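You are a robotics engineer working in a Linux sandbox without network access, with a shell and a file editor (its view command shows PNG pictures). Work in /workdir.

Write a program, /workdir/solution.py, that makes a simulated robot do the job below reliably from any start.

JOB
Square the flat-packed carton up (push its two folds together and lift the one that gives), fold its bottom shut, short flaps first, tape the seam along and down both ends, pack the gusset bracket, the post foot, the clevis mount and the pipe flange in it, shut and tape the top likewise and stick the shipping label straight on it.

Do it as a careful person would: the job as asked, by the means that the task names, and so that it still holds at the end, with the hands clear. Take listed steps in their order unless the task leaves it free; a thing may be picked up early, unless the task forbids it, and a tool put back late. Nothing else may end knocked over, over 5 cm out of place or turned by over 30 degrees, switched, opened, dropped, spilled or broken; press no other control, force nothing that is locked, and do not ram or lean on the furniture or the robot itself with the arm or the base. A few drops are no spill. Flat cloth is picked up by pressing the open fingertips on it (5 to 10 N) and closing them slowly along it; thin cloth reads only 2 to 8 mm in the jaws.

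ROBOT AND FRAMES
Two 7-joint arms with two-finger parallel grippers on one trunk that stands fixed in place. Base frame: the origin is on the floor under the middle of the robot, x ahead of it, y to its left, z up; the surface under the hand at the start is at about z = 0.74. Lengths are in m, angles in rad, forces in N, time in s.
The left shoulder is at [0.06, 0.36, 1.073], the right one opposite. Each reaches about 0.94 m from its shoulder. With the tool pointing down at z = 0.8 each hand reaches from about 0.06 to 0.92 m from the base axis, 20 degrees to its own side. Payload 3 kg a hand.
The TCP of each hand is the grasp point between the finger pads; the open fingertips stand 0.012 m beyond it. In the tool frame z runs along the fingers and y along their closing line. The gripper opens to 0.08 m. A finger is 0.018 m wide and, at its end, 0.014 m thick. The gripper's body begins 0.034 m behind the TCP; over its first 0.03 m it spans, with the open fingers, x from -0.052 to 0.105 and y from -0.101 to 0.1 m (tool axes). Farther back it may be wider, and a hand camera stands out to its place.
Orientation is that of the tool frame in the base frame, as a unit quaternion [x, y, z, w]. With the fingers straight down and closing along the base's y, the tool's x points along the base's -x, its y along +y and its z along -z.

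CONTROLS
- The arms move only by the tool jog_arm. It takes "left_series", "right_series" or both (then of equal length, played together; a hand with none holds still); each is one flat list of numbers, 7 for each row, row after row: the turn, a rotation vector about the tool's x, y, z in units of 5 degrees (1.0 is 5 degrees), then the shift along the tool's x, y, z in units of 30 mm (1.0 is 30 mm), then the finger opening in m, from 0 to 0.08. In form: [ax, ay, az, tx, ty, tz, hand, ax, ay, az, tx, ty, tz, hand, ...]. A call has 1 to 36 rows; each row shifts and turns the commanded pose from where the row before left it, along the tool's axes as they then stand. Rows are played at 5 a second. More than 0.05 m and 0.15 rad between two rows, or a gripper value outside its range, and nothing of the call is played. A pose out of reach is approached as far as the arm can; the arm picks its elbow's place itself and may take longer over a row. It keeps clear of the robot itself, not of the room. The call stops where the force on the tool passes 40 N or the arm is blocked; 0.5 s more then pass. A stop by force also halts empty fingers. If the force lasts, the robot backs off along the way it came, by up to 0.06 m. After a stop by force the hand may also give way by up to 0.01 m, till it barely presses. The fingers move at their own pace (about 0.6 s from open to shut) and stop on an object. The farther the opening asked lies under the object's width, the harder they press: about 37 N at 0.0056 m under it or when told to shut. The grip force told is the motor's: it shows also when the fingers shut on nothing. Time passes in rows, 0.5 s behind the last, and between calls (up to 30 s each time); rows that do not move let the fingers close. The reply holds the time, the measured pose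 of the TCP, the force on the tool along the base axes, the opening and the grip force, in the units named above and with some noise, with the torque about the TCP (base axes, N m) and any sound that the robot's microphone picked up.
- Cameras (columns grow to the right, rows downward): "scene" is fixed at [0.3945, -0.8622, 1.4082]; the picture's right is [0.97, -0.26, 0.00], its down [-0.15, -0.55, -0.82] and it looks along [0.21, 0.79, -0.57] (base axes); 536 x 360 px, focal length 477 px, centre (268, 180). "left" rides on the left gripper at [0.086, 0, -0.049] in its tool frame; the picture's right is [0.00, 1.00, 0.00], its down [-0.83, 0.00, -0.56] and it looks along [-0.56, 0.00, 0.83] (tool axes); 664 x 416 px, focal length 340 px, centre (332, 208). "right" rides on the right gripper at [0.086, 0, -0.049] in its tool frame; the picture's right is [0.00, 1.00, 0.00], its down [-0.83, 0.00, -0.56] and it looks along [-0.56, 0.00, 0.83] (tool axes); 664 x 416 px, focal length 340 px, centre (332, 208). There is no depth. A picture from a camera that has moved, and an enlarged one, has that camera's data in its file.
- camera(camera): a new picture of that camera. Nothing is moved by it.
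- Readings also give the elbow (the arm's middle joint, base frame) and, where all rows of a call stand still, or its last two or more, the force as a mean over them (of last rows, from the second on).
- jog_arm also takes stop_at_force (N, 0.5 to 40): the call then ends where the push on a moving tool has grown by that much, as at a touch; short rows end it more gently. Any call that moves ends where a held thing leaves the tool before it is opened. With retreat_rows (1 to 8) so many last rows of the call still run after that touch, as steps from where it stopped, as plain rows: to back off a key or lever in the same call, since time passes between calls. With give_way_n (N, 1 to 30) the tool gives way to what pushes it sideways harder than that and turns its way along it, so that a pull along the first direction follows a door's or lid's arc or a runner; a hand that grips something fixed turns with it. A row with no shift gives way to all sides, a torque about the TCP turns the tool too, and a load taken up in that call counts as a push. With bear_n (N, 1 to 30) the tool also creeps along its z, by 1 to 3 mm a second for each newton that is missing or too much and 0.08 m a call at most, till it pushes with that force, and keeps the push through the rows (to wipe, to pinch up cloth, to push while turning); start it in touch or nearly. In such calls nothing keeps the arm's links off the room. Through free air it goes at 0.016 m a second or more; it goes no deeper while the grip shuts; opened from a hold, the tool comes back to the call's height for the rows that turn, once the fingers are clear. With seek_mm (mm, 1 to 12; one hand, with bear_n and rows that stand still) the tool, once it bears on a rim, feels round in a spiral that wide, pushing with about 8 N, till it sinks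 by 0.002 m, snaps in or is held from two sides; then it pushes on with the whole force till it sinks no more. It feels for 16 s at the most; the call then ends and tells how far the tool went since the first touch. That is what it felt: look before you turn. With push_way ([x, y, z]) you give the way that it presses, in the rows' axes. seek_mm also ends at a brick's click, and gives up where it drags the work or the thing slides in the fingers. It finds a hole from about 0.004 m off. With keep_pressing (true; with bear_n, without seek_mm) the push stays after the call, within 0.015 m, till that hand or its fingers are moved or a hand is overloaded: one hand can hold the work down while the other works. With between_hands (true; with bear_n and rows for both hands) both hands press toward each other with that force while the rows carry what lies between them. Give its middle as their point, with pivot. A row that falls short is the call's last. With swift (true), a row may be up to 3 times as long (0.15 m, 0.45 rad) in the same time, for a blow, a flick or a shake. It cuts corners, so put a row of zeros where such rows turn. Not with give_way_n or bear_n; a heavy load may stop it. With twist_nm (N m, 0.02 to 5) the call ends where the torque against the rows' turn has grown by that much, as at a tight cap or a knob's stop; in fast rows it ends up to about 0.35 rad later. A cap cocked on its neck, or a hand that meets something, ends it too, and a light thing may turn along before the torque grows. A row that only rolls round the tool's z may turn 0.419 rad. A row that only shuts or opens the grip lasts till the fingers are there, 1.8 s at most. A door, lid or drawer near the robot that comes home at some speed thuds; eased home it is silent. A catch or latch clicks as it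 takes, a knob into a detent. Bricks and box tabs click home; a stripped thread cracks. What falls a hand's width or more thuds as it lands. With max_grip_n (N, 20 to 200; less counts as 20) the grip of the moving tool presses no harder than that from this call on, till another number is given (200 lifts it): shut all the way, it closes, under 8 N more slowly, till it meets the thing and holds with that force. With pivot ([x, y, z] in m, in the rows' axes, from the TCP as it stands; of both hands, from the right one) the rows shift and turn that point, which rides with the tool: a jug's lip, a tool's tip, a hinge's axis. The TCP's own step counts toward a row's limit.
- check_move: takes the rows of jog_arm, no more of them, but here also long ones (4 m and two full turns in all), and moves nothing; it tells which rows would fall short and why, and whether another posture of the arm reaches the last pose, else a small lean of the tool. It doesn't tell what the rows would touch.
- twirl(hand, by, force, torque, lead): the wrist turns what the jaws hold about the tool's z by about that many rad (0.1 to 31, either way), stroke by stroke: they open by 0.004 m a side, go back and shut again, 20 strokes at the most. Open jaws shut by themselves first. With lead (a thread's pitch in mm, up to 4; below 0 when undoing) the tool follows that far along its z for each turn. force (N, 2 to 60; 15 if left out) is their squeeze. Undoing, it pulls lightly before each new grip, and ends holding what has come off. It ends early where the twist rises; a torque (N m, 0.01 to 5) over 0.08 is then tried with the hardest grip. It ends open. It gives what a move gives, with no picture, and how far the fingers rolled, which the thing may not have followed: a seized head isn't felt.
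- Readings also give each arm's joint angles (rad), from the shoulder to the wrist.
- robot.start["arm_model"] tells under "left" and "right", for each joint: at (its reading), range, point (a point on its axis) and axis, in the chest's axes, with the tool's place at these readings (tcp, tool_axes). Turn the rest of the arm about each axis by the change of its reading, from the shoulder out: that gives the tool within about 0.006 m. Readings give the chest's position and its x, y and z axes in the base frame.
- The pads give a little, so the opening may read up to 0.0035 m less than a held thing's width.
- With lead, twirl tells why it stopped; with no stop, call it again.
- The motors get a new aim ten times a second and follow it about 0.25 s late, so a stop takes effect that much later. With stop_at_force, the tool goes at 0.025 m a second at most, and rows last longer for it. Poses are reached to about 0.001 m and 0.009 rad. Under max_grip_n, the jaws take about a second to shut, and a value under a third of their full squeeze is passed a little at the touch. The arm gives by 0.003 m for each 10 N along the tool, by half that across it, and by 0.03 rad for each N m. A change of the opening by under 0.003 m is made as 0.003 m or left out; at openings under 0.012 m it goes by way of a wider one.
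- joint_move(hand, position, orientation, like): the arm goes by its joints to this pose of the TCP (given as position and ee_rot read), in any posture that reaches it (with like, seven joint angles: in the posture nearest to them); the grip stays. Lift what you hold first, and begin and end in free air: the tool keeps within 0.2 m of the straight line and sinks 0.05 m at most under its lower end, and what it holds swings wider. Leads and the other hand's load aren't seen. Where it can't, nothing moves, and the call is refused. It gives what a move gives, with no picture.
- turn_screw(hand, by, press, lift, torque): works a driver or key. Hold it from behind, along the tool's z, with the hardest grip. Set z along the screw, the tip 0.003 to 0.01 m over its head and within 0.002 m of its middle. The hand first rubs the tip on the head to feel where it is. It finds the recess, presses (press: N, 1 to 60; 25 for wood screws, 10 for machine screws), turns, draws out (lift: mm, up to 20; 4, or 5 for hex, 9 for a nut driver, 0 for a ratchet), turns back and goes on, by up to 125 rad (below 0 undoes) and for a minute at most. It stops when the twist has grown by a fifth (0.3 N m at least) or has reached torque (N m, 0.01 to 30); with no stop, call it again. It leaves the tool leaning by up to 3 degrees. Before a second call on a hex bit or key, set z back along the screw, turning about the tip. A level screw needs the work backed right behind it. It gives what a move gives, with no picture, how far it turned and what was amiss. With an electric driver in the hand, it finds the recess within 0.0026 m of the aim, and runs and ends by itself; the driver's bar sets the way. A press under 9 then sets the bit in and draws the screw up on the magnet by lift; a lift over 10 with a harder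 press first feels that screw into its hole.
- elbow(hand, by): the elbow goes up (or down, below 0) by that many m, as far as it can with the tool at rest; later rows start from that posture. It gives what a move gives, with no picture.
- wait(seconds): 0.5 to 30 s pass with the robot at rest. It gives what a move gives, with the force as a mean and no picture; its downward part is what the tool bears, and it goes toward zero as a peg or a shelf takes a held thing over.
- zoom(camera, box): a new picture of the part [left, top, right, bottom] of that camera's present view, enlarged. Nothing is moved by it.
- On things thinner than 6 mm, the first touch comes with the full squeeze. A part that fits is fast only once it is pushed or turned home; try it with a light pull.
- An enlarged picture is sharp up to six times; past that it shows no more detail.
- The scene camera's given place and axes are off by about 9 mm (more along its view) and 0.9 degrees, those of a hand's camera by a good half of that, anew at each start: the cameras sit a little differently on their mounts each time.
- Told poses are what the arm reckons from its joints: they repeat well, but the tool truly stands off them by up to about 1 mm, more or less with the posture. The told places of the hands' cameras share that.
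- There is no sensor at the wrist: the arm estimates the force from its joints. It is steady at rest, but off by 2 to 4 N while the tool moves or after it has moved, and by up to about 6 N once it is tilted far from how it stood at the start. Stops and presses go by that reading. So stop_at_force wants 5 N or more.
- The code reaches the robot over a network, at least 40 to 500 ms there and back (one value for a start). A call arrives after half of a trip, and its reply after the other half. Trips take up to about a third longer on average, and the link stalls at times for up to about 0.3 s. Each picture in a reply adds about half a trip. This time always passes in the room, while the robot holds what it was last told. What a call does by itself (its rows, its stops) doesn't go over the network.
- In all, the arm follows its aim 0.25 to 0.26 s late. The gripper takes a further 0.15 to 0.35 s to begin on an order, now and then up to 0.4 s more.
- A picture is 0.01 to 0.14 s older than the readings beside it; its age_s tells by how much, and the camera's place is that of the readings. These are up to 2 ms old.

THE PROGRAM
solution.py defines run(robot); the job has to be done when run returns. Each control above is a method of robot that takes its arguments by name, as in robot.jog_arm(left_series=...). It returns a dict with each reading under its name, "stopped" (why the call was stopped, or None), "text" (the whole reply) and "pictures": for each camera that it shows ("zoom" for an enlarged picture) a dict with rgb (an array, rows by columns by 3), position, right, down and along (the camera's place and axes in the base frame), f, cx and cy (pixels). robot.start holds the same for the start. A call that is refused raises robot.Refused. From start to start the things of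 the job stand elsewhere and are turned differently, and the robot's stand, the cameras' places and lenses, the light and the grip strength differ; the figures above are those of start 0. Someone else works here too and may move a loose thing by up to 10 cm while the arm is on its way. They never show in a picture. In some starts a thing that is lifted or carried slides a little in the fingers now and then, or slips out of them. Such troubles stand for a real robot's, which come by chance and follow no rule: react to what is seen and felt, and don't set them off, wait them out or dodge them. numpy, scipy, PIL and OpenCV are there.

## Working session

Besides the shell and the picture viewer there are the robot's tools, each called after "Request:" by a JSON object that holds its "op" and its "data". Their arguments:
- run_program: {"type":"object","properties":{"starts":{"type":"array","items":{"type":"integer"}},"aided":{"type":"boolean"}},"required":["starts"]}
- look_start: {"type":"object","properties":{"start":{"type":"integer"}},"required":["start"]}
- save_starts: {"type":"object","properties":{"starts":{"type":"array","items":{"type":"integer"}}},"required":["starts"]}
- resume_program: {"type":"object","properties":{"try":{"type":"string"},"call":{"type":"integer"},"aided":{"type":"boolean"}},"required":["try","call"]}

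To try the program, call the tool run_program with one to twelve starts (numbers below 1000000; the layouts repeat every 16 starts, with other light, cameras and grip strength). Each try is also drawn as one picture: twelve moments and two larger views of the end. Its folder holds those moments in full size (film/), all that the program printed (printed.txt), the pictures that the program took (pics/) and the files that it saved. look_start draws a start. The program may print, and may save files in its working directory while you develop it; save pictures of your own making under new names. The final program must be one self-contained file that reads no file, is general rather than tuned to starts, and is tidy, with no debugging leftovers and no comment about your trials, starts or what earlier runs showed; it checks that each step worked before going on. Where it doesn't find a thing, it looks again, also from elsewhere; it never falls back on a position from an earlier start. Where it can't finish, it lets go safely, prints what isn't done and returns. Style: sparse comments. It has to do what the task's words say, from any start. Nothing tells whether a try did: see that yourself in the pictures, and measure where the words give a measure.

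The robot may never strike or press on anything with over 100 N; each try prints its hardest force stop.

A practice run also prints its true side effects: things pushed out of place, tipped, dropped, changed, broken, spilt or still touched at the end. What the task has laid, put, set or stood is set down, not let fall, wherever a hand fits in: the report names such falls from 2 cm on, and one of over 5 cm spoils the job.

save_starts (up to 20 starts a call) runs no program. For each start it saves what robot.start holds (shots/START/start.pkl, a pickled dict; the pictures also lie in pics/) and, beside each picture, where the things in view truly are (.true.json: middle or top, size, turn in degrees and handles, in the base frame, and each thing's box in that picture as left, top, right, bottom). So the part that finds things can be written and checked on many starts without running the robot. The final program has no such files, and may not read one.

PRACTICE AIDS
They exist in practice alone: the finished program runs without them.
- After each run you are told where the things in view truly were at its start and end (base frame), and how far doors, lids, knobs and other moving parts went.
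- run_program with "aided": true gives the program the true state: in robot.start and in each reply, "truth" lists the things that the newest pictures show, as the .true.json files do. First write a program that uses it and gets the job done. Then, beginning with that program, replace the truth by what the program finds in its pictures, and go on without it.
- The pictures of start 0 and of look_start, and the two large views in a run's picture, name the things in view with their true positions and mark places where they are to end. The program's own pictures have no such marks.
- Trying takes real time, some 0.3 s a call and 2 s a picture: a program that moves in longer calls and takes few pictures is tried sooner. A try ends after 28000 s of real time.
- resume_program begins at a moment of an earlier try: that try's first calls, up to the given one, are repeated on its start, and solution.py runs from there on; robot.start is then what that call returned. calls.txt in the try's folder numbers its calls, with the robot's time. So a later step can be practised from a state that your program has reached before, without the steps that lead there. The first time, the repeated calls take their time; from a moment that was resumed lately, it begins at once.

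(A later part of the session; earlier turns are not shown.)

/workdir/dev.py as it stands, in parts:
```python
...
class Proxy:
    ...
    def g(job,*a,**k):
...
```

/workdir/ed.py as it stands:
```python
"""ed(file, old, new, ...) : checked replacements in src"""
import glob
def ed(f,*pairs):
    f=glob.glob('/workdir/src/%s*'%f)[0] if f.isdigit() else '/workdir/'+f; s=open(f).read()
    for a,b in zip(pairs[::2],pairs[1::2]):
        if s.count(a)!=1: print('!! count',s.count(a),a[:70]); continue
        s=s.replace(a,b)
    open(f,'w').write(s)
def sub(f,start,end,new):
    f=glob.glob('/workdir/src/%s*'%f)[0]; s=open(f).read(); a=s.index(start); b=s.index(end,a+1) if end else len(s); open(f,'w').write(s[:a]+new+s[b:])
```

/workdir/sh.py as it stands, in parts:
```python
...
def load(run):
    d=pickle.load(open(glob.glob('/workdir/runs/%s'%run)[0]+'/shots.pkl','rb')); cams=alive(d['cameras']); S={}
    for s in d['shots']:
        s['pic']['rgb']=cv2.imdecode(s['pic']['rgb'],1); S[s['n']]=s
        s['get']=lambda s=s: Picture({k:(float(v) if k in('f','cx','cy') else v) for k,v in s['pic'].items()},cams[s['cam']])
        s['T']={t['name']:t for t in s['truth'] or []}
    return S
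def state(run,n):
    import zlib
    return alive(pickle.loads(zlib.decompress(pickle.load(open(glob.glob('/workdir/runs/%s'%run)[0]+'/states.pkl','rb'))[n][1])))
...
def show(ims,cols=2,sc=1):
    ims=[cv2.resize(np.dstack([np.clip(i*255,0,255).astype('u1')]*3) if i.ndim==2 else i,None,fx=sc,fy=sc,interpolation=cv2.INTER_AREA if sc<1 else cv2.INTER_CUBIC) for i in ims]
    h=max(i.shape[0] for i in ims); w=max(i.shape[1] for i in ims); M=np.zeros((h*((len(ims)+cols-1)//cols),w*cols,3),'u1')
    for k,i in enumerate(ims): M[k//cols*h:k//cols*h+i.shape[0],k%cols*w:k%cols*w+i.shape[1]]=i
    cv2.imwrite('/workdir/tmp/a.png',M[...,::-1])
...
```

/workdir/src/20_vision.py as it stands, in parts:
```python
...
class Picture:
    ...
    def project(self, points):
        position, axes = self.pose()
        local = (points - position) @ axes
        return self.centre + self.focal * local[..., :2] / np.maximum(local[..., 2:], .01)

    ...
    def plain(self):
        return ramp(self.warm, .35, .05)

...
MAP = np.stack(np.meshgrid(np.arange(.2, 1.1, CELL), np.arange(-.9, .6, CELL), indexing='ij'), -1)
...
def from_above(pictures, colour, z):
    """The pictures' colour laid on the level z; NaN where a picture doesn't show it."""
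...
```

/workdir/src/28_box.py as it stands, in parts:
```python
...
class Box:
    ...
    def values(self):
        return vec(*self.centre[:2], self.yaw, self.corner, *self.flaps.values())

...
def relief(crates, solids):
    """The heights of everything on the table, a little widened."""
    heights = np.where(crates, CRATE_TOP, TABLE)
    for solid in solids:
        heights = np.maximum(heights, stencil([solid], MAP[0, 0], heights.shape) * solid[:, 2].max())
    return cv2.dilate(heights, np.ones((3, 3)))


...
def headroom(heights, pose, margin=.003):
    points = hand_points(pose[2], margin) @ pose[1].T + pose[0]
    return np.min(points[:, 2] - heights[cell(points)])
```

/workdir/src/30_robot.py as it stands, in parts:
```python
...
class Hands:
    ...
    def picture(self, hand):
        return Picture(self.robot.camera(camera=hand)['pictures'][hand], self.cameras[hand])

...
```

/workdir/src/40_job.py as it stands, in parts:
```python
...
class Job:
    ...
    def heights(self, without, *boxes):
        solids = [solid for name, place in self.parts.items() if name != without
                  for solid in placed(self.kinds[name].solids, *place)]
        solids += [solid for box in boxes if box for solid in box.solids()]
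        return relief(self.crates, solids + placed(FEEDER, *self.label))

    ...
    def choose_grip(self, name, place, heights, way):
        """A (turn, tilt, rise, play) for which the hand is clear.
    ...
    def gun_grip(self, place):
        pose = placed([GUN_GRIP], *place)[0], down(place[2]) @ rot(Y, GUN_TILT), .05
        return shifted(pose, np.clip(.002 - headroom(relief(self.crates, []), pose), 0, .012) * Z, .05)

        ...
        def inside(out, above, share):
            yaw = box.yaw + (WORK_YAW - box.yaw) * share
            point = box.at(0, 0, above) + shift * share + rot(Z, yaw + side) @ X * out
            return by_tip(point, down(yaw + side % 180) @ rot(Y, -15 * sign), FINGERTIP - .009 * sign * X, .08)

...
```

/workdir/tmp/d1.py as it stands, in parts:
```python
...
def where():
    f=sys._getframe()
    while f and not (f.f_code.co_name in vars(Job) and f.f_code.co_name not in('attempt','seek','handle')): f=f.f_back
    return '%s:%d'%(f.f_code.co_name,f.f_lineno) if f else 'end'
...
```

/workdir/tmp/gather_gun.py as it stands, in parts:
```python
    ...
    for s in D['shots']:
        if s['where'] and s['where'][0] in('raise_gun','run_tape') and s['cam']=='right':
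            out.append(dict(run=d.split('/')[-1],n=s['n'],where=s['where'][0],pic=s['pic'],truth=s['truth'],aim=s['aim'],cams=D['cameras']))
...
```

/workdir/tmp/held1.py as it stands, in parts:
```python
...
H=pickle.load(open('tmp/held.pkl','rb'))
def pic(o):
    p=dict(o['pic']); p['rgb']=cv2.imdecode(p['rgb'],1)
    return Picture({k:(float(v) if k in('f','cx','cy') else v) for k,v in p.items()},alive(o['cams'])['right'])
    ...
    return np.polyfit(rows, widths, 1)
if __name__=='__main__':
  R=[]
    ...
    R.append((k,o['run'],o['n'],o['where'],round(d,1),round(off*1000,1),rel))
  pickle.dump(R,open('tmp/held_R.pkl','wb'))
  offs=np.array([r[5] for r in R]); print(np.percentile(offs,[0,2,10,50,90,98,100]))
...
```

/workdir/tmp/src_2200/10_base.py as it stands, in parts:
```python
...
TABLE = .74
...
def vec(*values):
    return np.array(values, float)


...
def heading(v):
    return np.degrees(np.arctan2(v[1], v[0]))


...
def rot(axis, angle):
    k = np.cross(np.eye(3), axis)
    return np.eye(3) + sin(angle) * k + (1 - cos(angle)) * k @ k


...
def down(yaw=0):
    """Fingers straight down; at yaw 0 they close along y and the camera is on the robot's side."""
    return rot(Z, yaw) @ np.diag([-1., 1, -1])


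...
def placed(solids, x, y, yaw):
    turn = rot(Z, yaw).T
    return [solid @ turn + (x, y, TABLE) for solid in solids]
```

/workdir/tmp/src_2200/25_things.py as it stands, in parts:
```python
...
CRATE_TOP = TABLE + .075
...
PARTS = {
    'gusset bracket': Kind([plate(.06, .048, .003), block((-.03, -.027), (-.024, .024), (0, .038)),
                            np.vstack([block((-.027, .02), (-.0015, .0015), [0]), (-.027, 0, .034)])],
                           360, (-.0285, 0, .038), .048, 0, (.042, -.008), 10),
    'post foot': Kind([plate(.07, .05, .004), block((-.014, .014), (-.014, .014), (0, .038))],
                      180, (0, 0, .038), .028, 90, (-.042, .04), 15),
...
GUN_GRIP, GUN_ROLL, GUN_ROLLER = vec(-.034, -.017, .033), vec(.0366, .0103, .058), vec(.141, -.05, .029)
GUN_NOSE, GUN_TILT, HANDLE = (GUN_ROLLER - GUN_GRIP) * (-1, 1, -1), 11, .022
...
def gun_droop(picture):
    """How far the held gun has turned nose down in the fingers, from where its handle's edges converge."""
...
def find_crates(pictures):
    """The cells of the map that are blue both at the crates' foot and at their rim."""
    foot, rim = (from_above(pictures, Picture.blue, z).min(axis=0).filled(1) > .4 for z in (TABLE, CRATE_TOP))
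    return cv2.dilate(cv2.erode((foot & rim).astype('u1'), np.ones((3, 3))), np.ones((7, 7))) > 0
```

```bash
cd /workdir && sed -n '318,326p' runs/092_start180/calls.txt; python3 - <<'E'
exec(open('sh.py').read())
S=load('092_start180')
j=state('092_start180',317); print(j.parts, j.kinds['gusset bracket'] is PARTS['gusset bracket'], j.kinds['gusset bracket'].grip, j.kinds['gusset bracket'].width, j.label, j.box.values())
j2=state('092_start180',335); print(j2.parts, j2.kinds['gusset bracket'] is PARTS['gusset bracket'],j2.kinds['gusset bracket'].grip, j2.kinds['gusset bracket'].width)
L=[n for n in S if 310<n<342]; print(L)
for n in L: print(n,S[n]['aim']['left'][0].round(3),S[n]['aim']['left'][1][:,2].round(2),round(heading(-S[n]['aim']['left'][1][:,0])))
show([S[n]['pic']['rgb'] for n in L if n in(314,317,322,338,339,340)][:4],cols=2,sc=.8)
E
```

```text
318 635.9 s joint_move
319 637.6 s jog_arm
320 637.8 s camera
321 639.4 s jog_arm
322 639.6 s camera
323 640.8 s jog_arm
324 642.1 s jog_arm
325 643.8 s jog_arm
326 647.2 s joint_move
{'clevis mount': array([0.49735653, 0.23927392, 0.73870902]), 'post foot': array([  0.49464134,   0.11617273, 104.72651248]), 'pipe flange': array([0.61772664, 0.12529488, 0.        ]), 'gusset bracket': array([0.58695999, 0.18920655, 0.49826561])} False [-0.0285  0.      0.038 ] 0.048 [ 0.75148204  0.05917768 -0.19112561] [  0.57762656  -0.17705678 -30.20007303  93.17072158 -68.23659142 -69.53772426 -68.36277034 -68.17776272]
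{'clevis mount': array([0.49726147, 0.23930789, 0.45360512]), 'post foot': array([  0.49486518,   0.11641472, 104.88921712]), 'pipe flange': array([0.61772094, 0.12550059, 0.        ]), 'gusset bracket': array([ 0.58683312,  0.18853331, -0.55421722])} False [-0.0285  0.      0.038 ] 0.048
[314, 317, 320, 322, 328, 332, 335, 338, 340]
314 [0.494 0.137 1.155] [-0.2  -0.03 -0.98] -1
317 [0.58  0.22  1.092] [-0.    0.1  -0.99] -90
320 [0.558 0.189 0.888] [ 0.26  0.   -0.97] -180
322 [0.556 0.19  0.808] [ 0.26  0.01 -0.97] -178
328 [ 0.544 -0.203  1.026] [ 0.34  0.43 -0.84] -117
332 [0.494 0.137 1.155] [-0.2  -0.03 -0.98] -1
335 [0.58  0.22  1.092] [-0.    0.1  -0.99] -90
338 [0.558 0.189 0.891] [ 0.  0. -1.] 179
340 [0.556 0.19  0.811] [ 0.  0. -1.] -179
```

View /workdir/tmp/a.png

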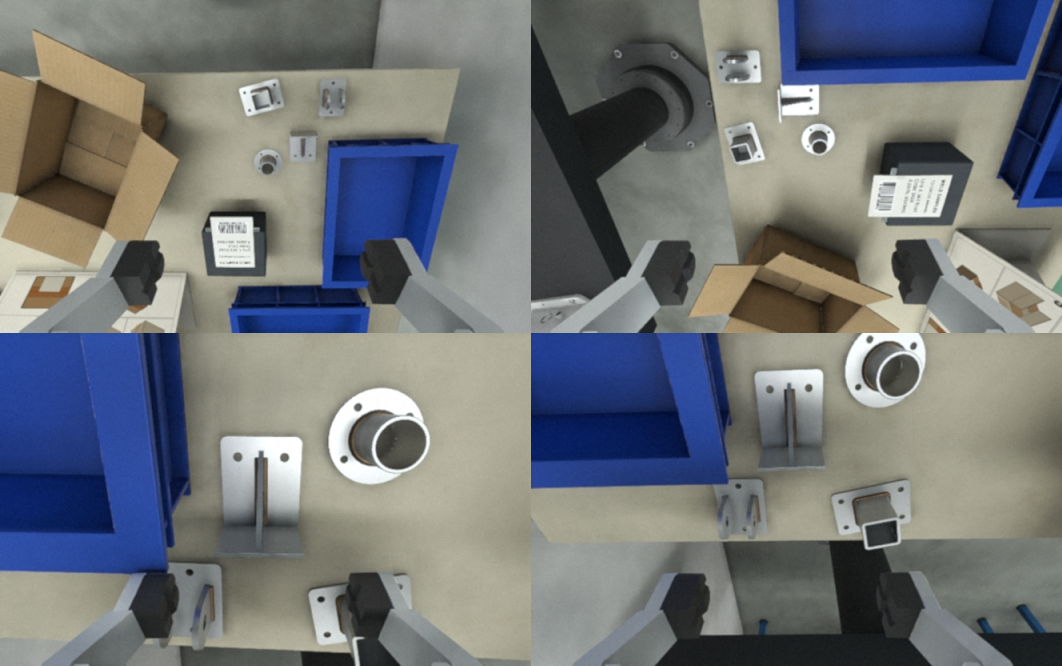

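```bash
cd /workdir && grep -n "def find_crates" -A14 src/25_things.py src/20_vision.py | cut -d- -f3- ; grep -n "^CELL\|^MAP" src/*.py; python3 - <<'E'
exec(open('sh.py').read())
S=load('092_start180')
j=state('092_start180',317)
ims=[]
for n in (320,322,338):
    p=S[n]['get'](); im=p.rgb.copy()
    for M,col in ((j.crates,(255,0,255)),):
        e=M&~cv2.erode(M.astype('u1'),np.ones((3,3))).astype(bool)
        for u,v in p.project(np.c_[MAP[e],np.full(e.sum(),CRATE_TOP)]): cv2.circle(im,(int(u),int(v)),2,col,-1)
    ims.append(im)
ims.append(j.crates.astype(float))
show(ims,cols=2,sc=.8)
E
```

```text
src/25_things.py:204:def find_crates(pictures):
    """The cells of the map that are blue both at the crates' foot and at their rim."""
    foot, rim = (from_above(pictures, Picture.blue, z).min(axis=0).filled(1) > .4 for z in (TABLE, CRATE_TOP))
    return cv2.dilate(cv2.erode((foot & rim).astype('u1'), np.ones((3, 3))), np.ones((7, 7))) > 0
src/20_vision.py:190:CELL = .003
src/20_vision.py:191:MAP = np.stack(np.meshgrid(np.arange(.2, 1.1, CELL), np.arange(-.9, .6, CELL), indexing='ij'), -1)
```

View /workdir/tmp/a.png

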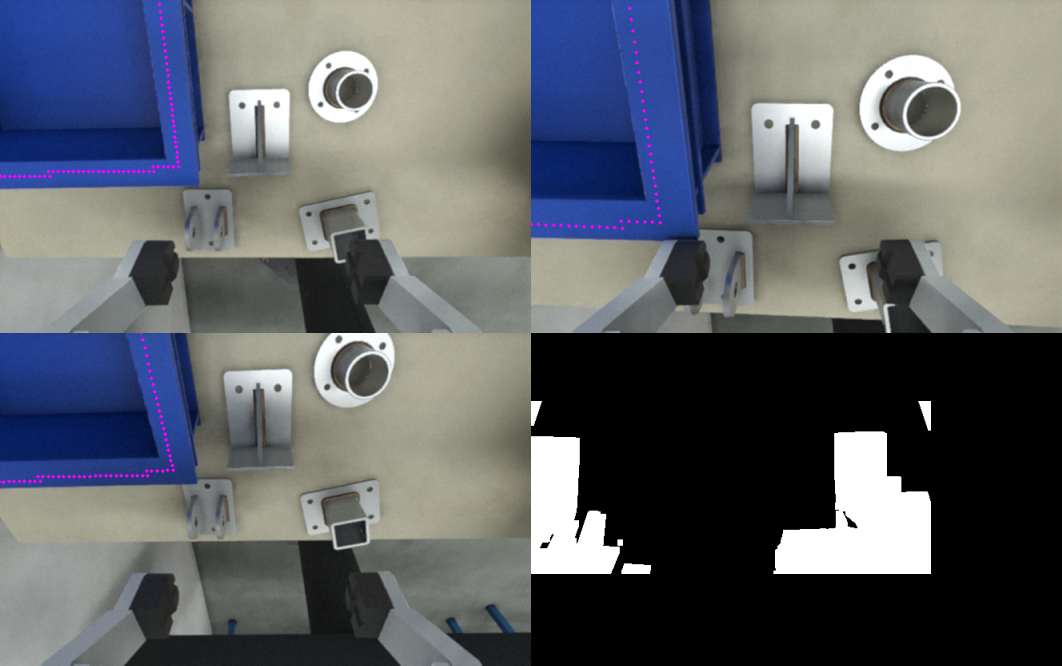

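```bash
cd /workdir && cat > tmp/cr.py <<'E'
exec(open('/workdir/sh.py').read())
def new_crates(pictures):
    foot, rim = (from_above(pictures, Picture.blue, z).min(axis=0).filled(1) > .4 for z in (TABLE, CRATE_TOP))
    core = cv2.erode((foot & rim).astype('u1'), np.ones((3, 3)))
    return (cv2.dilate(core, np.ones((7, 7))) > 0) | (cv2.dilate(core, np.ones((13, 13))) > 0) & rim
ims=[]
for st in [160,161,162,163,164,165,166,167,168,169,170,171,172,173,174,175,180]:
    run=os.path.basename((glob.glob('/workdir/runs/088_start%d'%st)+glob.glob('/workdir/runs/092_start%d'%st))[0])
    S=load(run); P=[s['get']() for n,s in S.items() if n<=22]
    ks=sorted(pickle.load(open('/workdir/runs/'+run+'/states.pkl','rb'))); j=state(run,[k for k in ks if k>=22][0]); old=j.crates
    new=new_crates(P)&(MAP[...,0]>j.edge); r=[]
    for c in (old,new):
        j.crates=c; r.append((round((j.gun_grip(j.gun)[0][2]-.773)*1000,1),[(lambda g:g and tuple(np.round(g[1:],3).tolist()))(j.choose_grip(n,j.parts[n],j.heights(n),'square')) for n in PARTS]))
    print(st%16,r[0][0],r[1][0],'' if r[0][1]==r[1][1] else (r[0][1],r[1][1]))
    if st==180:
        for n in (320,322):
            p=S[n]['get'](); im=p.rgb.copy(); e=new&~cv2.erode(new.astype('u1'),np.ones((3,3))).astype(bool)
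            for u,v in p.project(np.c_[MAP[e],np.full(e.sum(),CRATE_TOP)]): cv2.circle(im,(int(u),int(v)),2,(255,0,255),-1)
            ims.append(im)
show(ims,2,.7)
E
python3 tmp/cr.py
```

```text
0 0.0 0.0 
1 0.0 0.0 
2 0.0 0.0 
3 0.0 0.0 
4 0.0 0.0 ([(0.0, 0.0, 0.02), (0.0, 0.0, 0.02), (-15.0, 0.0, 0.02), (0.0, 0.0, 0.02)], [(0.0, 0.0, 0.02), (0.0, 0.0, 0.02), (-15.0, 0.0, 0.02), (15.0, 0.0, 0.02)])
5 0.0 0.0 
6 0.0 0.0 
7 0.0 0.0 
8 0.0 0.0 
9 0.0 12.0 
10 0.0 0.0 ([(0.0, 0.0, 0.02), (0.0, 0.0, 0.02), (15.0, 0.0, 0.02), (15.0, 0.0, 0.02)], [(0.0, 0.0, 0.02), (-15.0, 0.0, 0.02), (15.0, 0.0, 0.02), (15.0, 0.0, 0.02)])
11 12.0 12.0 
12 0.0 0.0 ([(-15.0, 0.0, 0.02), (0.0, 0.0, 0.02), (15.0, 0.0, 0.02), (-15.0, 0.0, 0.02)], [(-15.0, 0.0, 0.02), (0.0, 0.0, 0.02), (15.0, 0.0, 0.02), (15.0, 0.0, 0.02)])
13 0.0 0.0 
14 0.0 0.0 ([(0.0, 0.0, 0.02), (-15.0, 0.0, 0.02), (0.0, 0.0, 0.02), (-15.0, 0.0, 0.02)], [(0.0, 0.0, 0.02), (-15.0, 0.0, 0.02), (0.0, 0.0, 0.02), (25.0, 0.0, 0.02)])
15 0.0 0.0 ([(0.0, 0.0, 0.02), (0.0, 0.0, 0.02), (0.0, 0.006, 0.02), (0.0, 0.0, 0.02)], [(0.0, 0.0, 0.02), (0.0, 0.0, 0.02), (0.0, 0.006, 0.02), (15.0, 0.0, 0.02)])
4 0.0 0.0 ([(0.0, 0.0, 0.02), (0.0, 0.0, 0.02), (-15.0, 0.0, 0.02), (0.0, 0.0, 0.02)], [(0.0, 0.0, 0.02), (0.0, 0.0, 0.02), (-15.0, 0.0, 0.02), (15.0, 0.0, 0.02)])
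```

View /workdir/tmp/a.png

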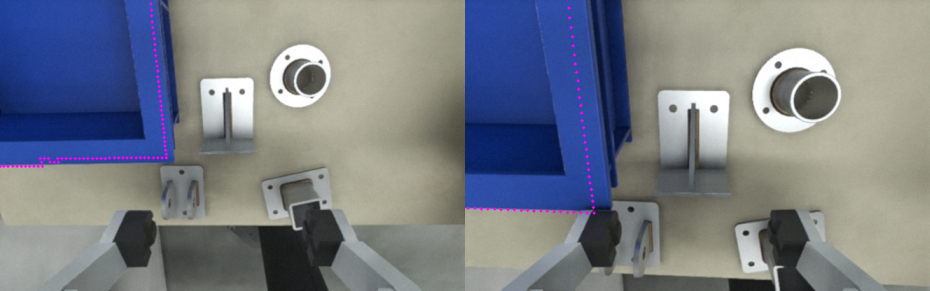

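```bash
cd /workdir && python3 - <<'E'
exec(open('ed.py').read())
ed('25','''    """The cells of the map that are blue both at the crates' foot and at their rim."""''','''    """The cells of the map that are blue both at the crates' foot and at their rim, and the rim's overhang."""''',
'''    return cv2.dilate(cv2.erode((foot & rim).astype('u1'), np.ones((3, 3))), np.ones((7, 7))) > 0
''','''    core = cv2.erode((foot & rim).astype('u1'), np.ones((3, 3)))
    return np.where(rim, cv2.dilate(core, np.ones((13, 13))), cv2.dilate(core, np.ones((7, 7)))) > 0
''')
E
cat > tmp/cr2.py <<'E'
exec(open('/workdir/sh.py').read())
for run in ['092_start169','068_start25','076_start41','092_start171','092_start183','088_start166','088_start174']:
    S=load(run); P=[s['get']() for n,s in S.items() if n<=22]
    ks=sorted(pickle.load(open('/workdir/runs/'+run+'/states.pkl','rb'))); j=state(run,[k for k in ks if k>=22][0])
    j.crates=find_crates(P)&(MAP[...,0]>j.edge); pose=placed([GUN_GRIP], *j.gun)[0], down(j.gun[2]) @ rot(Y, GUN_TILT), .05
    print(run,[round(headroom(relief(j.crates,[]),pose,m)*1000) for m in (.009,.006,.003,0,-.003,-.006)])
E
python3 tmp/cr2.py
```

```text
092_start169 [-13, -12, -11, -11, 20, 20]
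068_start25 [-13, -12, -11, 20, 20, 20]
076_start41 [-13, -12, -11, -11, 20, 20]
092_start171 [-13, -12, -11, -11, -10, -10]
092_start183 [20, 20, 20, 20, 20, 20]
088_start166 [20, 20, 20, 20, 20, 20]
088_start174 [20, 20, 20, 20, 20, 20]
```

```bash
cd /workdir && sed -n 8,62p src/20_vision.py && python3 - <<'E'
exec(open('tmp/held1.py').read().split("if __name__")[0])
R=pickle.load(open('tmp/held_R.pkl','rb'))
R=[r for r in R if r[3]=='raise_gun']; R.sort(key=lambda r:r[4])
sel=R[::max(1,len(R)//15)][:15]+R[-3:]
ims=[]
for r in sel:
    p=pic(H[r[0]]); im=p.rgb[240:360,400:520].copy(); cv2.putText(im,'%s %.0f'%(r[1][:3]+r[1][9:],r[4]),(10,12),0,.4,(0,0,255),1); ims+=[im,p.plain()[240:360,400:520]]
show(ims,cols=8,sc=1.3)
E
```

```text
    def __init__(self):
        self.mount = np.zeros(8)
        self.tint = None


class Picture:
    def __init__(self, shot, camera):
        self.camera = camera
        self.rgb = shot['rgb']
        self.focal, self.centre = shot['f'], vec(shot['cx'], shot['cy']) - .5
        self.told = vec(*shot['position']), np.column_stack([shot['right'], shot['down'], shot['along']])
        smooth = cv2.GaussianBlur(self.rgb.astype('f4'), (0, 0), .8)
        log, clipped = np.log(smooth + 6), ramp(smooth, 243, 250)
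        self.light, warm, red = log[..., 1], log[..., 0] - log[..., 2], log[..., 0] - log[..., 1]
        if camera.tint is None:
            camera.tint = self.table_tint(warm, red, clipped.max(axis=2))
        warm, self.red = warm - camera.tint[0], red - camera.tint[1]
        # Where the table is overexposed it reads too pale.
        table_blue = np.percentile(smooth[..., 2][abs(warm) <= max(.04, abs(warm).min())], 90)
        warm += clipped[..., 0] * np.maximum(.45 * warm - 1.45 * self.red, 0)
        self.warm = warm + clipped[..., 1] * ramp(smooth[..., 2] / table_blue, 1.3, 1.2) * np.maximum(-warm, 0)

    def table_tint(self, warm, red, clipped):
        """The palest of the common colours where the table must be; the other one is the card's."""
        pixels = self.project(block(np.arange(.56, .76, .003), np.arange(-.65, .3, .003), [TABLE]))
        warm, red, clipped, light = (self.sample(image, pixels[self.shows(pixels)]) for image in (warm, red, clipped, self.light))
        pale = (light > np.percentile(light, 90) - .5) & (warm > -.2) & (clipped < .5)
        pale &= warm < np.percentile(warm[pale], 15) + .2
        count, bins = np.histogram(warm[pale], np.arange(-.2, .5, .01))
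        table = pale & (abs(warm - bins[np.convolve(count, [1, 2, 3, 2, 1], 'same').argmax()] - .005) < .03)
        return float(np.median(warm[table])), float(np.median(red[table]))

    def pose(self):
        (position, axes), mount = self.told, self.camera.mount
        return position + axes @ mount[:3] + at_height(mount[6:], 0), axes @ Rotation.from_rotvec(mount[3:6]).as_matrix()

    def project(self, points):
        position, axes = self.pose()
        local = (points - position) @ axes
        return self.centre + self.focal * local[..., :2] / np.maximum(local[..., 2:], .01)

    def shows(self, pixels, margin=3):
        height, width = self.light.shape
        u, v = pixels[..., 0], pixels[..., 1]
        aside, below = np.moveaxis((pixels - self.centre) / self.focal, -1, 0)
        fingers = (below > .27) & (abs(aside) > .3) & (abs(aside) < .9)
        return (u > margin) & (u < width - margin) & (v > margin) & (v < height - margin) & ~fingers

    def sample(self, image, pixels):
        grid = np.atleast_2d(np.moveaxis(pixels, -1, 0)[0]).shape
        where = np.ascontiguousarray(pixels.reshape(*grid, 2), 'f4')
        values = cv2.remap(image, where, None, cv2.INTER_LINEAR, borderMode=cv2.BORDER_REPLICATE)
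        return values.reshape(pixels.shape[:-1])
```

View /workdir/tmp/a.png

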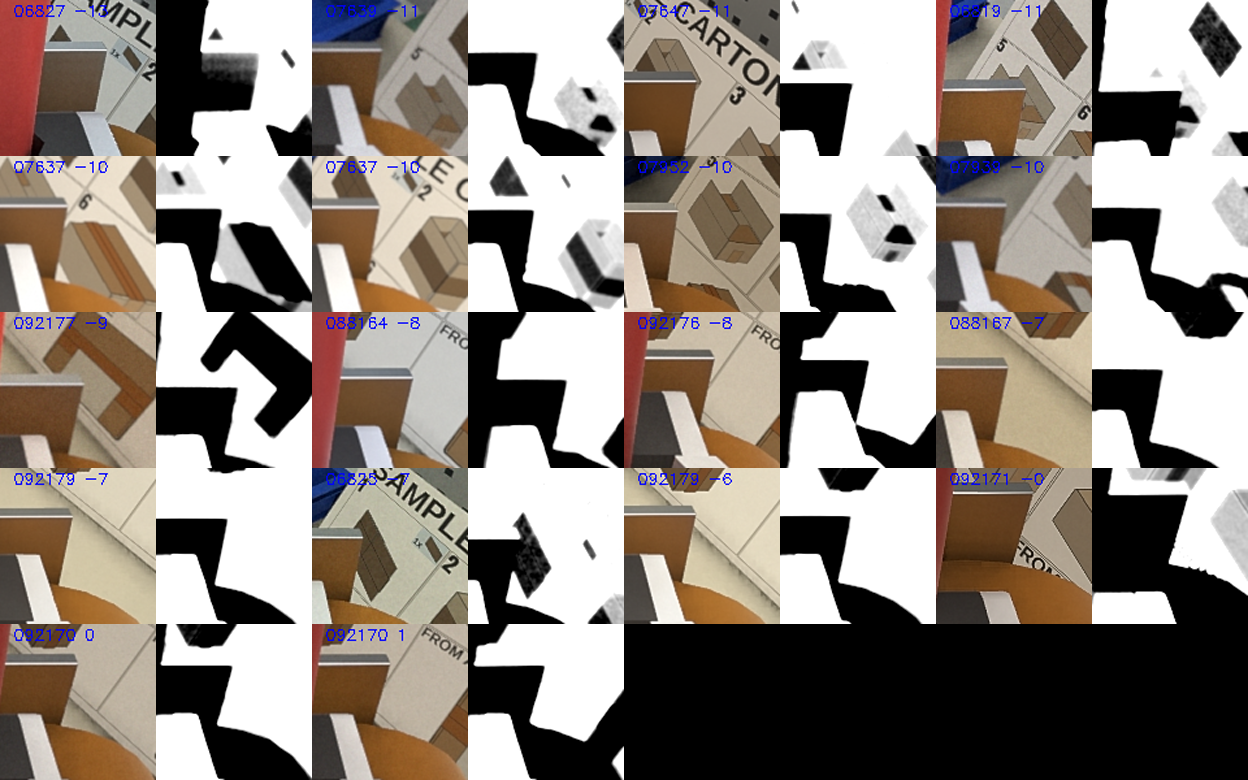

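```bash
cd /workdir && cat > tmp/held2.py <<'E'
exec(open('tmp/held1.py').read().split("if __name__")[0])
from scipy.optimize import least_squares
R=pickle.load(open('tmp/held_R.pkl','rb')); D=[]
K=np.zeros((21,21),'f4'); yy,xx=np.mgrid[-10:11,-10:11]; inside=(yy>0)&(xx<-.18*yy); K[inside]=-1/inside.sum(); K[~inside]=1/(~inside).sum()
for r in R:
    o=H[r[0]]; p=pic(o); resp=cv2.filter2D(p.plain().astype('f4'),-1,K)[240:315,420:500]
    v,u=np.unravel_index(resp.argmax(),resp.shape); lift=.012*(int(o['run'].split('start')[1])%16==11)
    D.append((r,p,o['aim']['right'],vec(u+420,v+240),resp.max(),lift))
def pred(c,d):
    r,p,aim,uv,s,lift=d
    return p.project(aim[0]+aim[1]@rot(Y,r[4])@(c+lift*Z))
G=[d for d in D if d[4]>.8]
for sign in (1,-1):
    f=lambda c: np.concatenate([d[1].project(d[2][0]+d[2][1]@rot(Y,sign*d[0][4])@(c+d[5]*Z))-d[3] for d in G])
    s=least_squares(f,[-.015,.05,.033],loss='soft_l1',f_scale=2); print(sign,s.x,s.cost)
    if sign==1: c=s.x
E=np.array([d[3]-pred(c,d) for d in D]); ok=np.array([d[4]>.8 for d in D]); print(ok.sum(),len(D),np.percentile(E[ok],[0,2,10,50,90,98,100],axis=0).round(1))
for d,e in zip(D,E):
    if abs(e).max()>5 or d[4]<.7: print(d[0][1:6],e.round(1),round(float(d[4]),2))
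pickle.dump(c,open('tmp/corner.pkl','wb'))
E
python3 tmp/held2.py
```

```text
1 [-0.00088141  0.0418939   0.03631657] 2931.7929816629826
-1 [-0.00104091  0.03741199  0.02717201] 3508.6197512368635
183 203 [[-20.2 -55.3]
 [-14.5 -30.3]
 [ -4.7  -5.7]
 [ -0.1  -0. ]
 [  6.8   6.1]
 [ 39.6  12.3]
 [ 48.2  22. ]]
('068_start17', 202, 'raise_gun', np.float64(-9.5), np.float64(-6.6)) [25.7 -6.6] 0.77
('068_start17', 435, 'raise_gun', np.float64(-9.1), np.float64(-6.3)) [1.6 7.2] 0.91
('068_start19', 245, 'raise_gun', np.float64(-10.6), np.float64(-16.1)) [ 7.3 -4. ] 0.91
('068_start20', 231, 'raise_gun', np.float64(-11.1), np.float64(-13.7)) [ -2.1 -39.4] 0.67
('068_start20', 463, 'raise_gun', np.float64(-9.6), np.float64(-12.6)) [-6.4  8.4] 0.9
('068_start25', 234, 'raise_gun', np.float64(-6.7), np.float64(-3.9)) [24.5  3.6] 0.71
('068_start25', 297, 'raise_gun', np.float64(-6.3), np.float64(-3.4)) [ 6.7 -4. ] 0.92
('068_start25', 572, 'raise_gun', np.float64(-8.4), np.float64(-2.4)) [ 64.8 -52.9] 0.72
('068_start25', 621, 'raise_gun', np.float64(-9.4), np.float64(-2.4)) [ 66.5 -54.1] 0.74
('068_start25', 682, 'raise_gun', np.float64(-9.6), np.float64(-2.8)) [ 67.1 -54.1] 0.75
('068_start27', 290, 'raise_gun', np.float64(-12.8), np.float64(-5.0)) [-6.8 25. ] 0.67
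('068_start27', 624, 'raise_gun', np.float64(-5.1), np.float64(5.1)) [16.7 45.6] 0.77
('068_start28', 453, 'raise_gun', np.float64(-10.9), np.float64(-11.2)) [  1.5 -29.4] 0.9
('074_start27', 581, 'raise_gun', np.float64(-9.2), np.float64(-4.1)) [ 13.4 -33.9] 0.68
('075_start25', 234, 'raise_gun', np.float64(-5.1), np.float64(-3.8)) [25.5  4.8] 0.73
('076_start138', 240, 'raise_gun', np.float64(-7.4), np.float64(-9.7)) [  1.8 -23.4] 0.7
('076_start32', 452, 'raise_gun', np.float64(-10.8), np.float64(-5.8)) [18.8 21.5] 0.76
('076_start34', 269, 'raise_gun', np.float64(-10.2), np.float64(-6.0)) [ 9.9 19.5] 0.8
('076_start39', 235, 'raise_gun', np.float64(-11.2), np.float64(3.2)) [ 6.8 -6.4] 0.95
('076_start40', 206, 'raise_gun', np.float64(-7.4), np.float64(-10.6)) [19.1  2.9] 0.79
('076_start41', 222, 'raise_gun', np.float64(-9.5), np.float64(0.7)) [8.  1.3] 0.8
('076_start43', 222, 'raise_gun', np.float64(-11.0), np.float64(0.1)) [5.1 0.9] 0.96
('076_start43', 340, 'raise_gun', np.float64(-5.3), np.float64(0.9)) [5.6 4. ] 0.96
('076_start44', 459, 'raise_gun', np.float64(-9.5), np.float64(2.5)) [  2.6 -23.8] 0.9
('076_start47', 350, 'raise_gun', np.float64(-10.8), np.float64(-17.7)) [ 5.8 -1.6] 0.89
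('079_start34', 340, 'raise_gun', np.float64(-10.6), np.float64(-6.4)) [14.9 22. ] 0.81
('079_start34', 607, 'raise_gun', np.float64(-9.9), np.float64(-5.3)) [ 25.9 -13.9] 0.85
('079_start39', 222, 'raise_gun', np.float64(-11.0), np.float64(2.7)) [ 5.6 -6.1] 0.96
('079_start39', 224, 'run_tape', np.float64(-12.3), np.float64(1.7)) [ 6.3 -5.9] 0.95
('079_start39', 460, 'raise_gun', np.float64(-9.5), np.float64(3.9)) [ 6.9 -3.2] 0.95
('079_start39', 462, 'run_tape', np.float64(-10.2), np.float64(3.8)) [ 6.2 -5.4] 0.94
('079_start44', 501, 'raise_gun', np.float64(-9.8), np.float64(2.4)) [  0.9 -21.6] 0.9
('079_start49', 221, 'raise_gun', np.float64(-11.1), np.float64(-5.5)) [35.9  7.1] 0.75
('079_start49', 223, 'run_tape', np.float64(-11.5), np.float64(-5.3)) [  8.1 -22.2] 0.82
('079_start51', 235, 'run_tape', np.float64(-11.3), np.float64(-6.5)) [-5.6 -1.7] 0.9
('079_start51', 491, 'raise_gun', np.float64(-8.7), np.float64(-5.7)) [-6.   6.7] 0.96
('079_start51', 493, 'run_tape', np.float64(-10.0), np.float64(-6.2)) [-5.2  1.9] 0.94
('079_start52', 225, 'run_tape', np.float64(-11.1), np.float64(-2.6)) [  5.8 -20.5] 0.83
('079_start52', 461, 'run_tape', np.float64(-9.2), np.float64(-1.0)) [ 49.  -31.3] 0.79
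('079_start56', 225, 'run_tape', np.float64(-11.0), np.float64(-2.2)) [-1.4 -6.8] 0.97
('084_start49', 221, 'raise_gun', np.float64(-11.6), np.float64(-5.4)) [40.   0.7] 0.84
('084_start49', 223, 'run_tape', np.float64(-11.7), np.float64(-5.4)) [  9.1 -20.5] 0.82
('085_start49', 221, 'raise_gun', np.float64(-11.4), np.float64(-5.2)) [40.6  3.2] 0.86
('085_start49', 223, 'run_tape', np.float64(-11.7), np.float64(-5.4)) [  7.8 -22. ] 0.82
('087_start49', 221, 'raise_gun', np.float64(-7.6), np.float64(-4.9)) [39.4  7.4] 0.86
('088_start160', 478, 'run_tape', np.float64(-9.7), np.float64(-6.1)) [-12.7 -20.8] 0.84
('088_start161', 176, 'raise_gun', np.float64(-7.2), np.float64(2.4)) [29.8  2.3] 0.87
('088_start163', 275, 'run_tape', np.float64(-6.8), np.float64(-11.5)) [-5.8  6.4] 0.89
('088_start164', 502, 'run_tape', np.float64(-8.7), np.float64(-11.6)) [  2.  -50.4] 0.81
('088_start165', 258, 'raise_gun', np.float64(-6.3), np.float64(-3.0)) [32.1 11.1] 0.8
('088_start165', 260, 'run_tape', np.float64(-5.9), np.float64(-2.3)) [-12.9 -26.9] 0.84
('088_start167', 224, 'run_tape', np.float64(-8.5), np.float64(-13.2)) [-5.4  2.8] 0.95
('088_start167', 458, 'run_tape', np.float64(-6.7), np.float64(-11.4)) [-2.7  8.3] 0.95
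('088_start172', 212, 'run_tape', np.float64(-7.5), np.float64(-7.5)) [1.2 8.2] 0.94
('088_start172', 444, 'raise_gun', np.float64(-7.4), np.float64(-7.3)) [48.2 -0.7] 0.82
('088_start172', 446, 'run_tape', np.float64(-7.6), np.float64(-7.5)) [4.9 5.1] 0.95
('088_start174', 598, 'raise_gun', np.float64(-6.1), np.float64(-4.7)) [31.7 11.6] 0.8
('088_start174', 600, 'run_tape', np.float64(-6.9), np.float64(-5.5)) [-0.4  5.1] 0.93
('088_start175', 502, 'raise_gun', np.float64(-8.2), np.float64(-2.0)) [43.4  4.6] 0.86
('092_start168', 427, 'run_tape', np.float64(-4.2), np.float64(-6.8)) [-3.2  5.2] 0.96
('092_start169', 245, 'run_tape', np.float64(-7.5), np.float64(-11.0)) [39. -3.] 0.83
('092_start170', 260, 'run_tape', np.float64(1.0), np.float64(-2.0)) [39.  -5.1] 0.79
('092_start171', 202, 'raise_gun', np.float64(-0.4), np.float64(-9.3)) [-0.8  7.2] 0.93
('092_start176', 244, 'run_tape', np.float64(-9.4), np.float64(-3.3)) [6.9 0.1] 0.81
('092_start176', 474, 'raise_gun', np.float64(-7.9), np.float64(-2.0)) [-6.2  1.2] 0.96
('092_start176', 476, 'run_tape', np.float64(-8.4), np.float64(-2.6)) [-6.6  0.6] 0.82
('092_start177', 191, 'raise_gun', np.float64(-8.1), np.float64(-11.0)) [-17.3 -55.3] 0.83
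('092_start177', 426, 'raise_gun', np.float64(-8.8), np.float64(-11.4)) [-3.7 -5.7] 0.95
('092_start178', 631, 'raise_gun', np.float64(-1.2), np.float64(2.5)) [-20.2  15.3] 0.98
('092_start178', 633, 'run_tape', np.float64(-0.9), np.float64(2.5)) [-20.2  14.3] 0.97
('092_start179', 520, 'run_tape', np.float64(-6.4), np.float64(-3.0)) [-3.2  8.2] 0.96
('092_start180', 477, 'run_tape', np.float64(-9.5), np.float64(-8.3)) [ 12.2 -53.2] 0.81
('092_start181', 313, 'raise_gun', np.float64(-6.8), np.float64(-3.1)) [12.3 -6.4] 0.79
('092_start181', 315, 'run_tape', np.float64(-7.3), np.float64(-3.6)) [-18.9 -31.9] 0.83
('092_start182', 259, 'run_tape', np.float64(-8.2), np.float64(-6.5)) [-4.4  5.3] 0.97
('092_start182', 492, 'raise_gun', np.float64(-7.3), np.float64(-5.8)) [-5.4  7. ] 0.96
('092_start182', 494, 'run_tape', np.float64(-7.3), np.float64(-5.8)) [-4.3 10.2] 0.96
('092_start183', 206, 'raise_gun', np.float64(-7.4), np.float64(-14.8)) [-0.8  7.5] 0.88
('092_start183', 208, 'run_tape', np.float64(-5.7), np.float64(-13.3)) [1.4 7.7] 0.95
('092_start183', 442, 'run_tape', np.float64(-5.1), np.float64(-12.9)) [0.4 9.4] 0.96
```

```bash
cd /workdir && cat > tmp/held3.py <<'E'
exec(open('/workdir/sh.py').read())
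def plate_edge(picture):
    return np.flatnonzero((picture.plain()[245:305, :500] < .5).sum(axis=0) > 3).max(initial=0)
rows=[]
for d in sorted(glob.glob('/workdir/runs/088*')+glob.glob('/workdir/runs/092*')+glob.glob('/workdir/runs/079*')):
    S=load(os.path.basename(d)); cur=None
    for n,s in S.items():
        w=s['where'][0] if s['where'] else ''
        if w=='raise_gun': cur=[os.path.basename(d),n]; rows.append(cur)
        if w in('raise_gun','run_tape','put_gun_back') and cur and n-cur[1]<45: cur.append(int(plate_edge(s['get']())))
D=[]
for r in rows:
    if len(r)==6: D.append((min(r[2:4])-r[5],r))
print(len(D),np.percentile([d[0] for d in D],[0,5,25,50,75,95,100]))
for d in sorted(D)[:8]: print(d)
print([r for r in rows if '178' in r[0]]); print(sum(r[2]>r[5]+8 for _,r in D),sum(min(r[2:4])>r[5]+8 for _,r in D))
E
python3 tmp/held3.py
```

```text
49 [-25.  -12.2   0.    2.    7.   41.8  59. ]
(-25, ['092_start171', 202, 472, 499, 470, 497])
(-17, ['092_start171', 436, 472, 470, 471, 487])
(-15, ['092_start170', 258, 457, 499, 457, 472])
(-8, ['092_start170', 492, 457, 484, 457, 465])
(-1, ['088_start160', 239, 441, 499, 442, 442])
(-1, ['088_start175', 267, 444, 443, 499, 444])
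(0, ['088_start160', 476, 442, 463, 442, 442])
(0, ['088_start167', 222, 499, 452, 453, 452])
[['092_start178', 221, 463], ['092_start178', 377, 464, 499, 463, 461], ['092_start178', 631, 446, 446, 446, 444]]
21 12
```

```bash
cd /workdir && python3 - <<'E'
exec(open('sh.py').read())
ims=[]
for run in ('092_start170','092_start171','092_start177','088_start163'):
    S=load(run); L=[n for n,s in S.items() if s['where'] and s['where'][0]=='put_gun_back'][1]
    p=S[L]['get'](); print(gun_droop(p)); ims+=[p.rgb[230:350,400:540],p.plain()[230:350,400:540]]
show(ims,cols=8,sc=1.1)
E
```

```text
14.222322632207414
13.0180874419018
-7.561627659584366
-6.708619791173752
```

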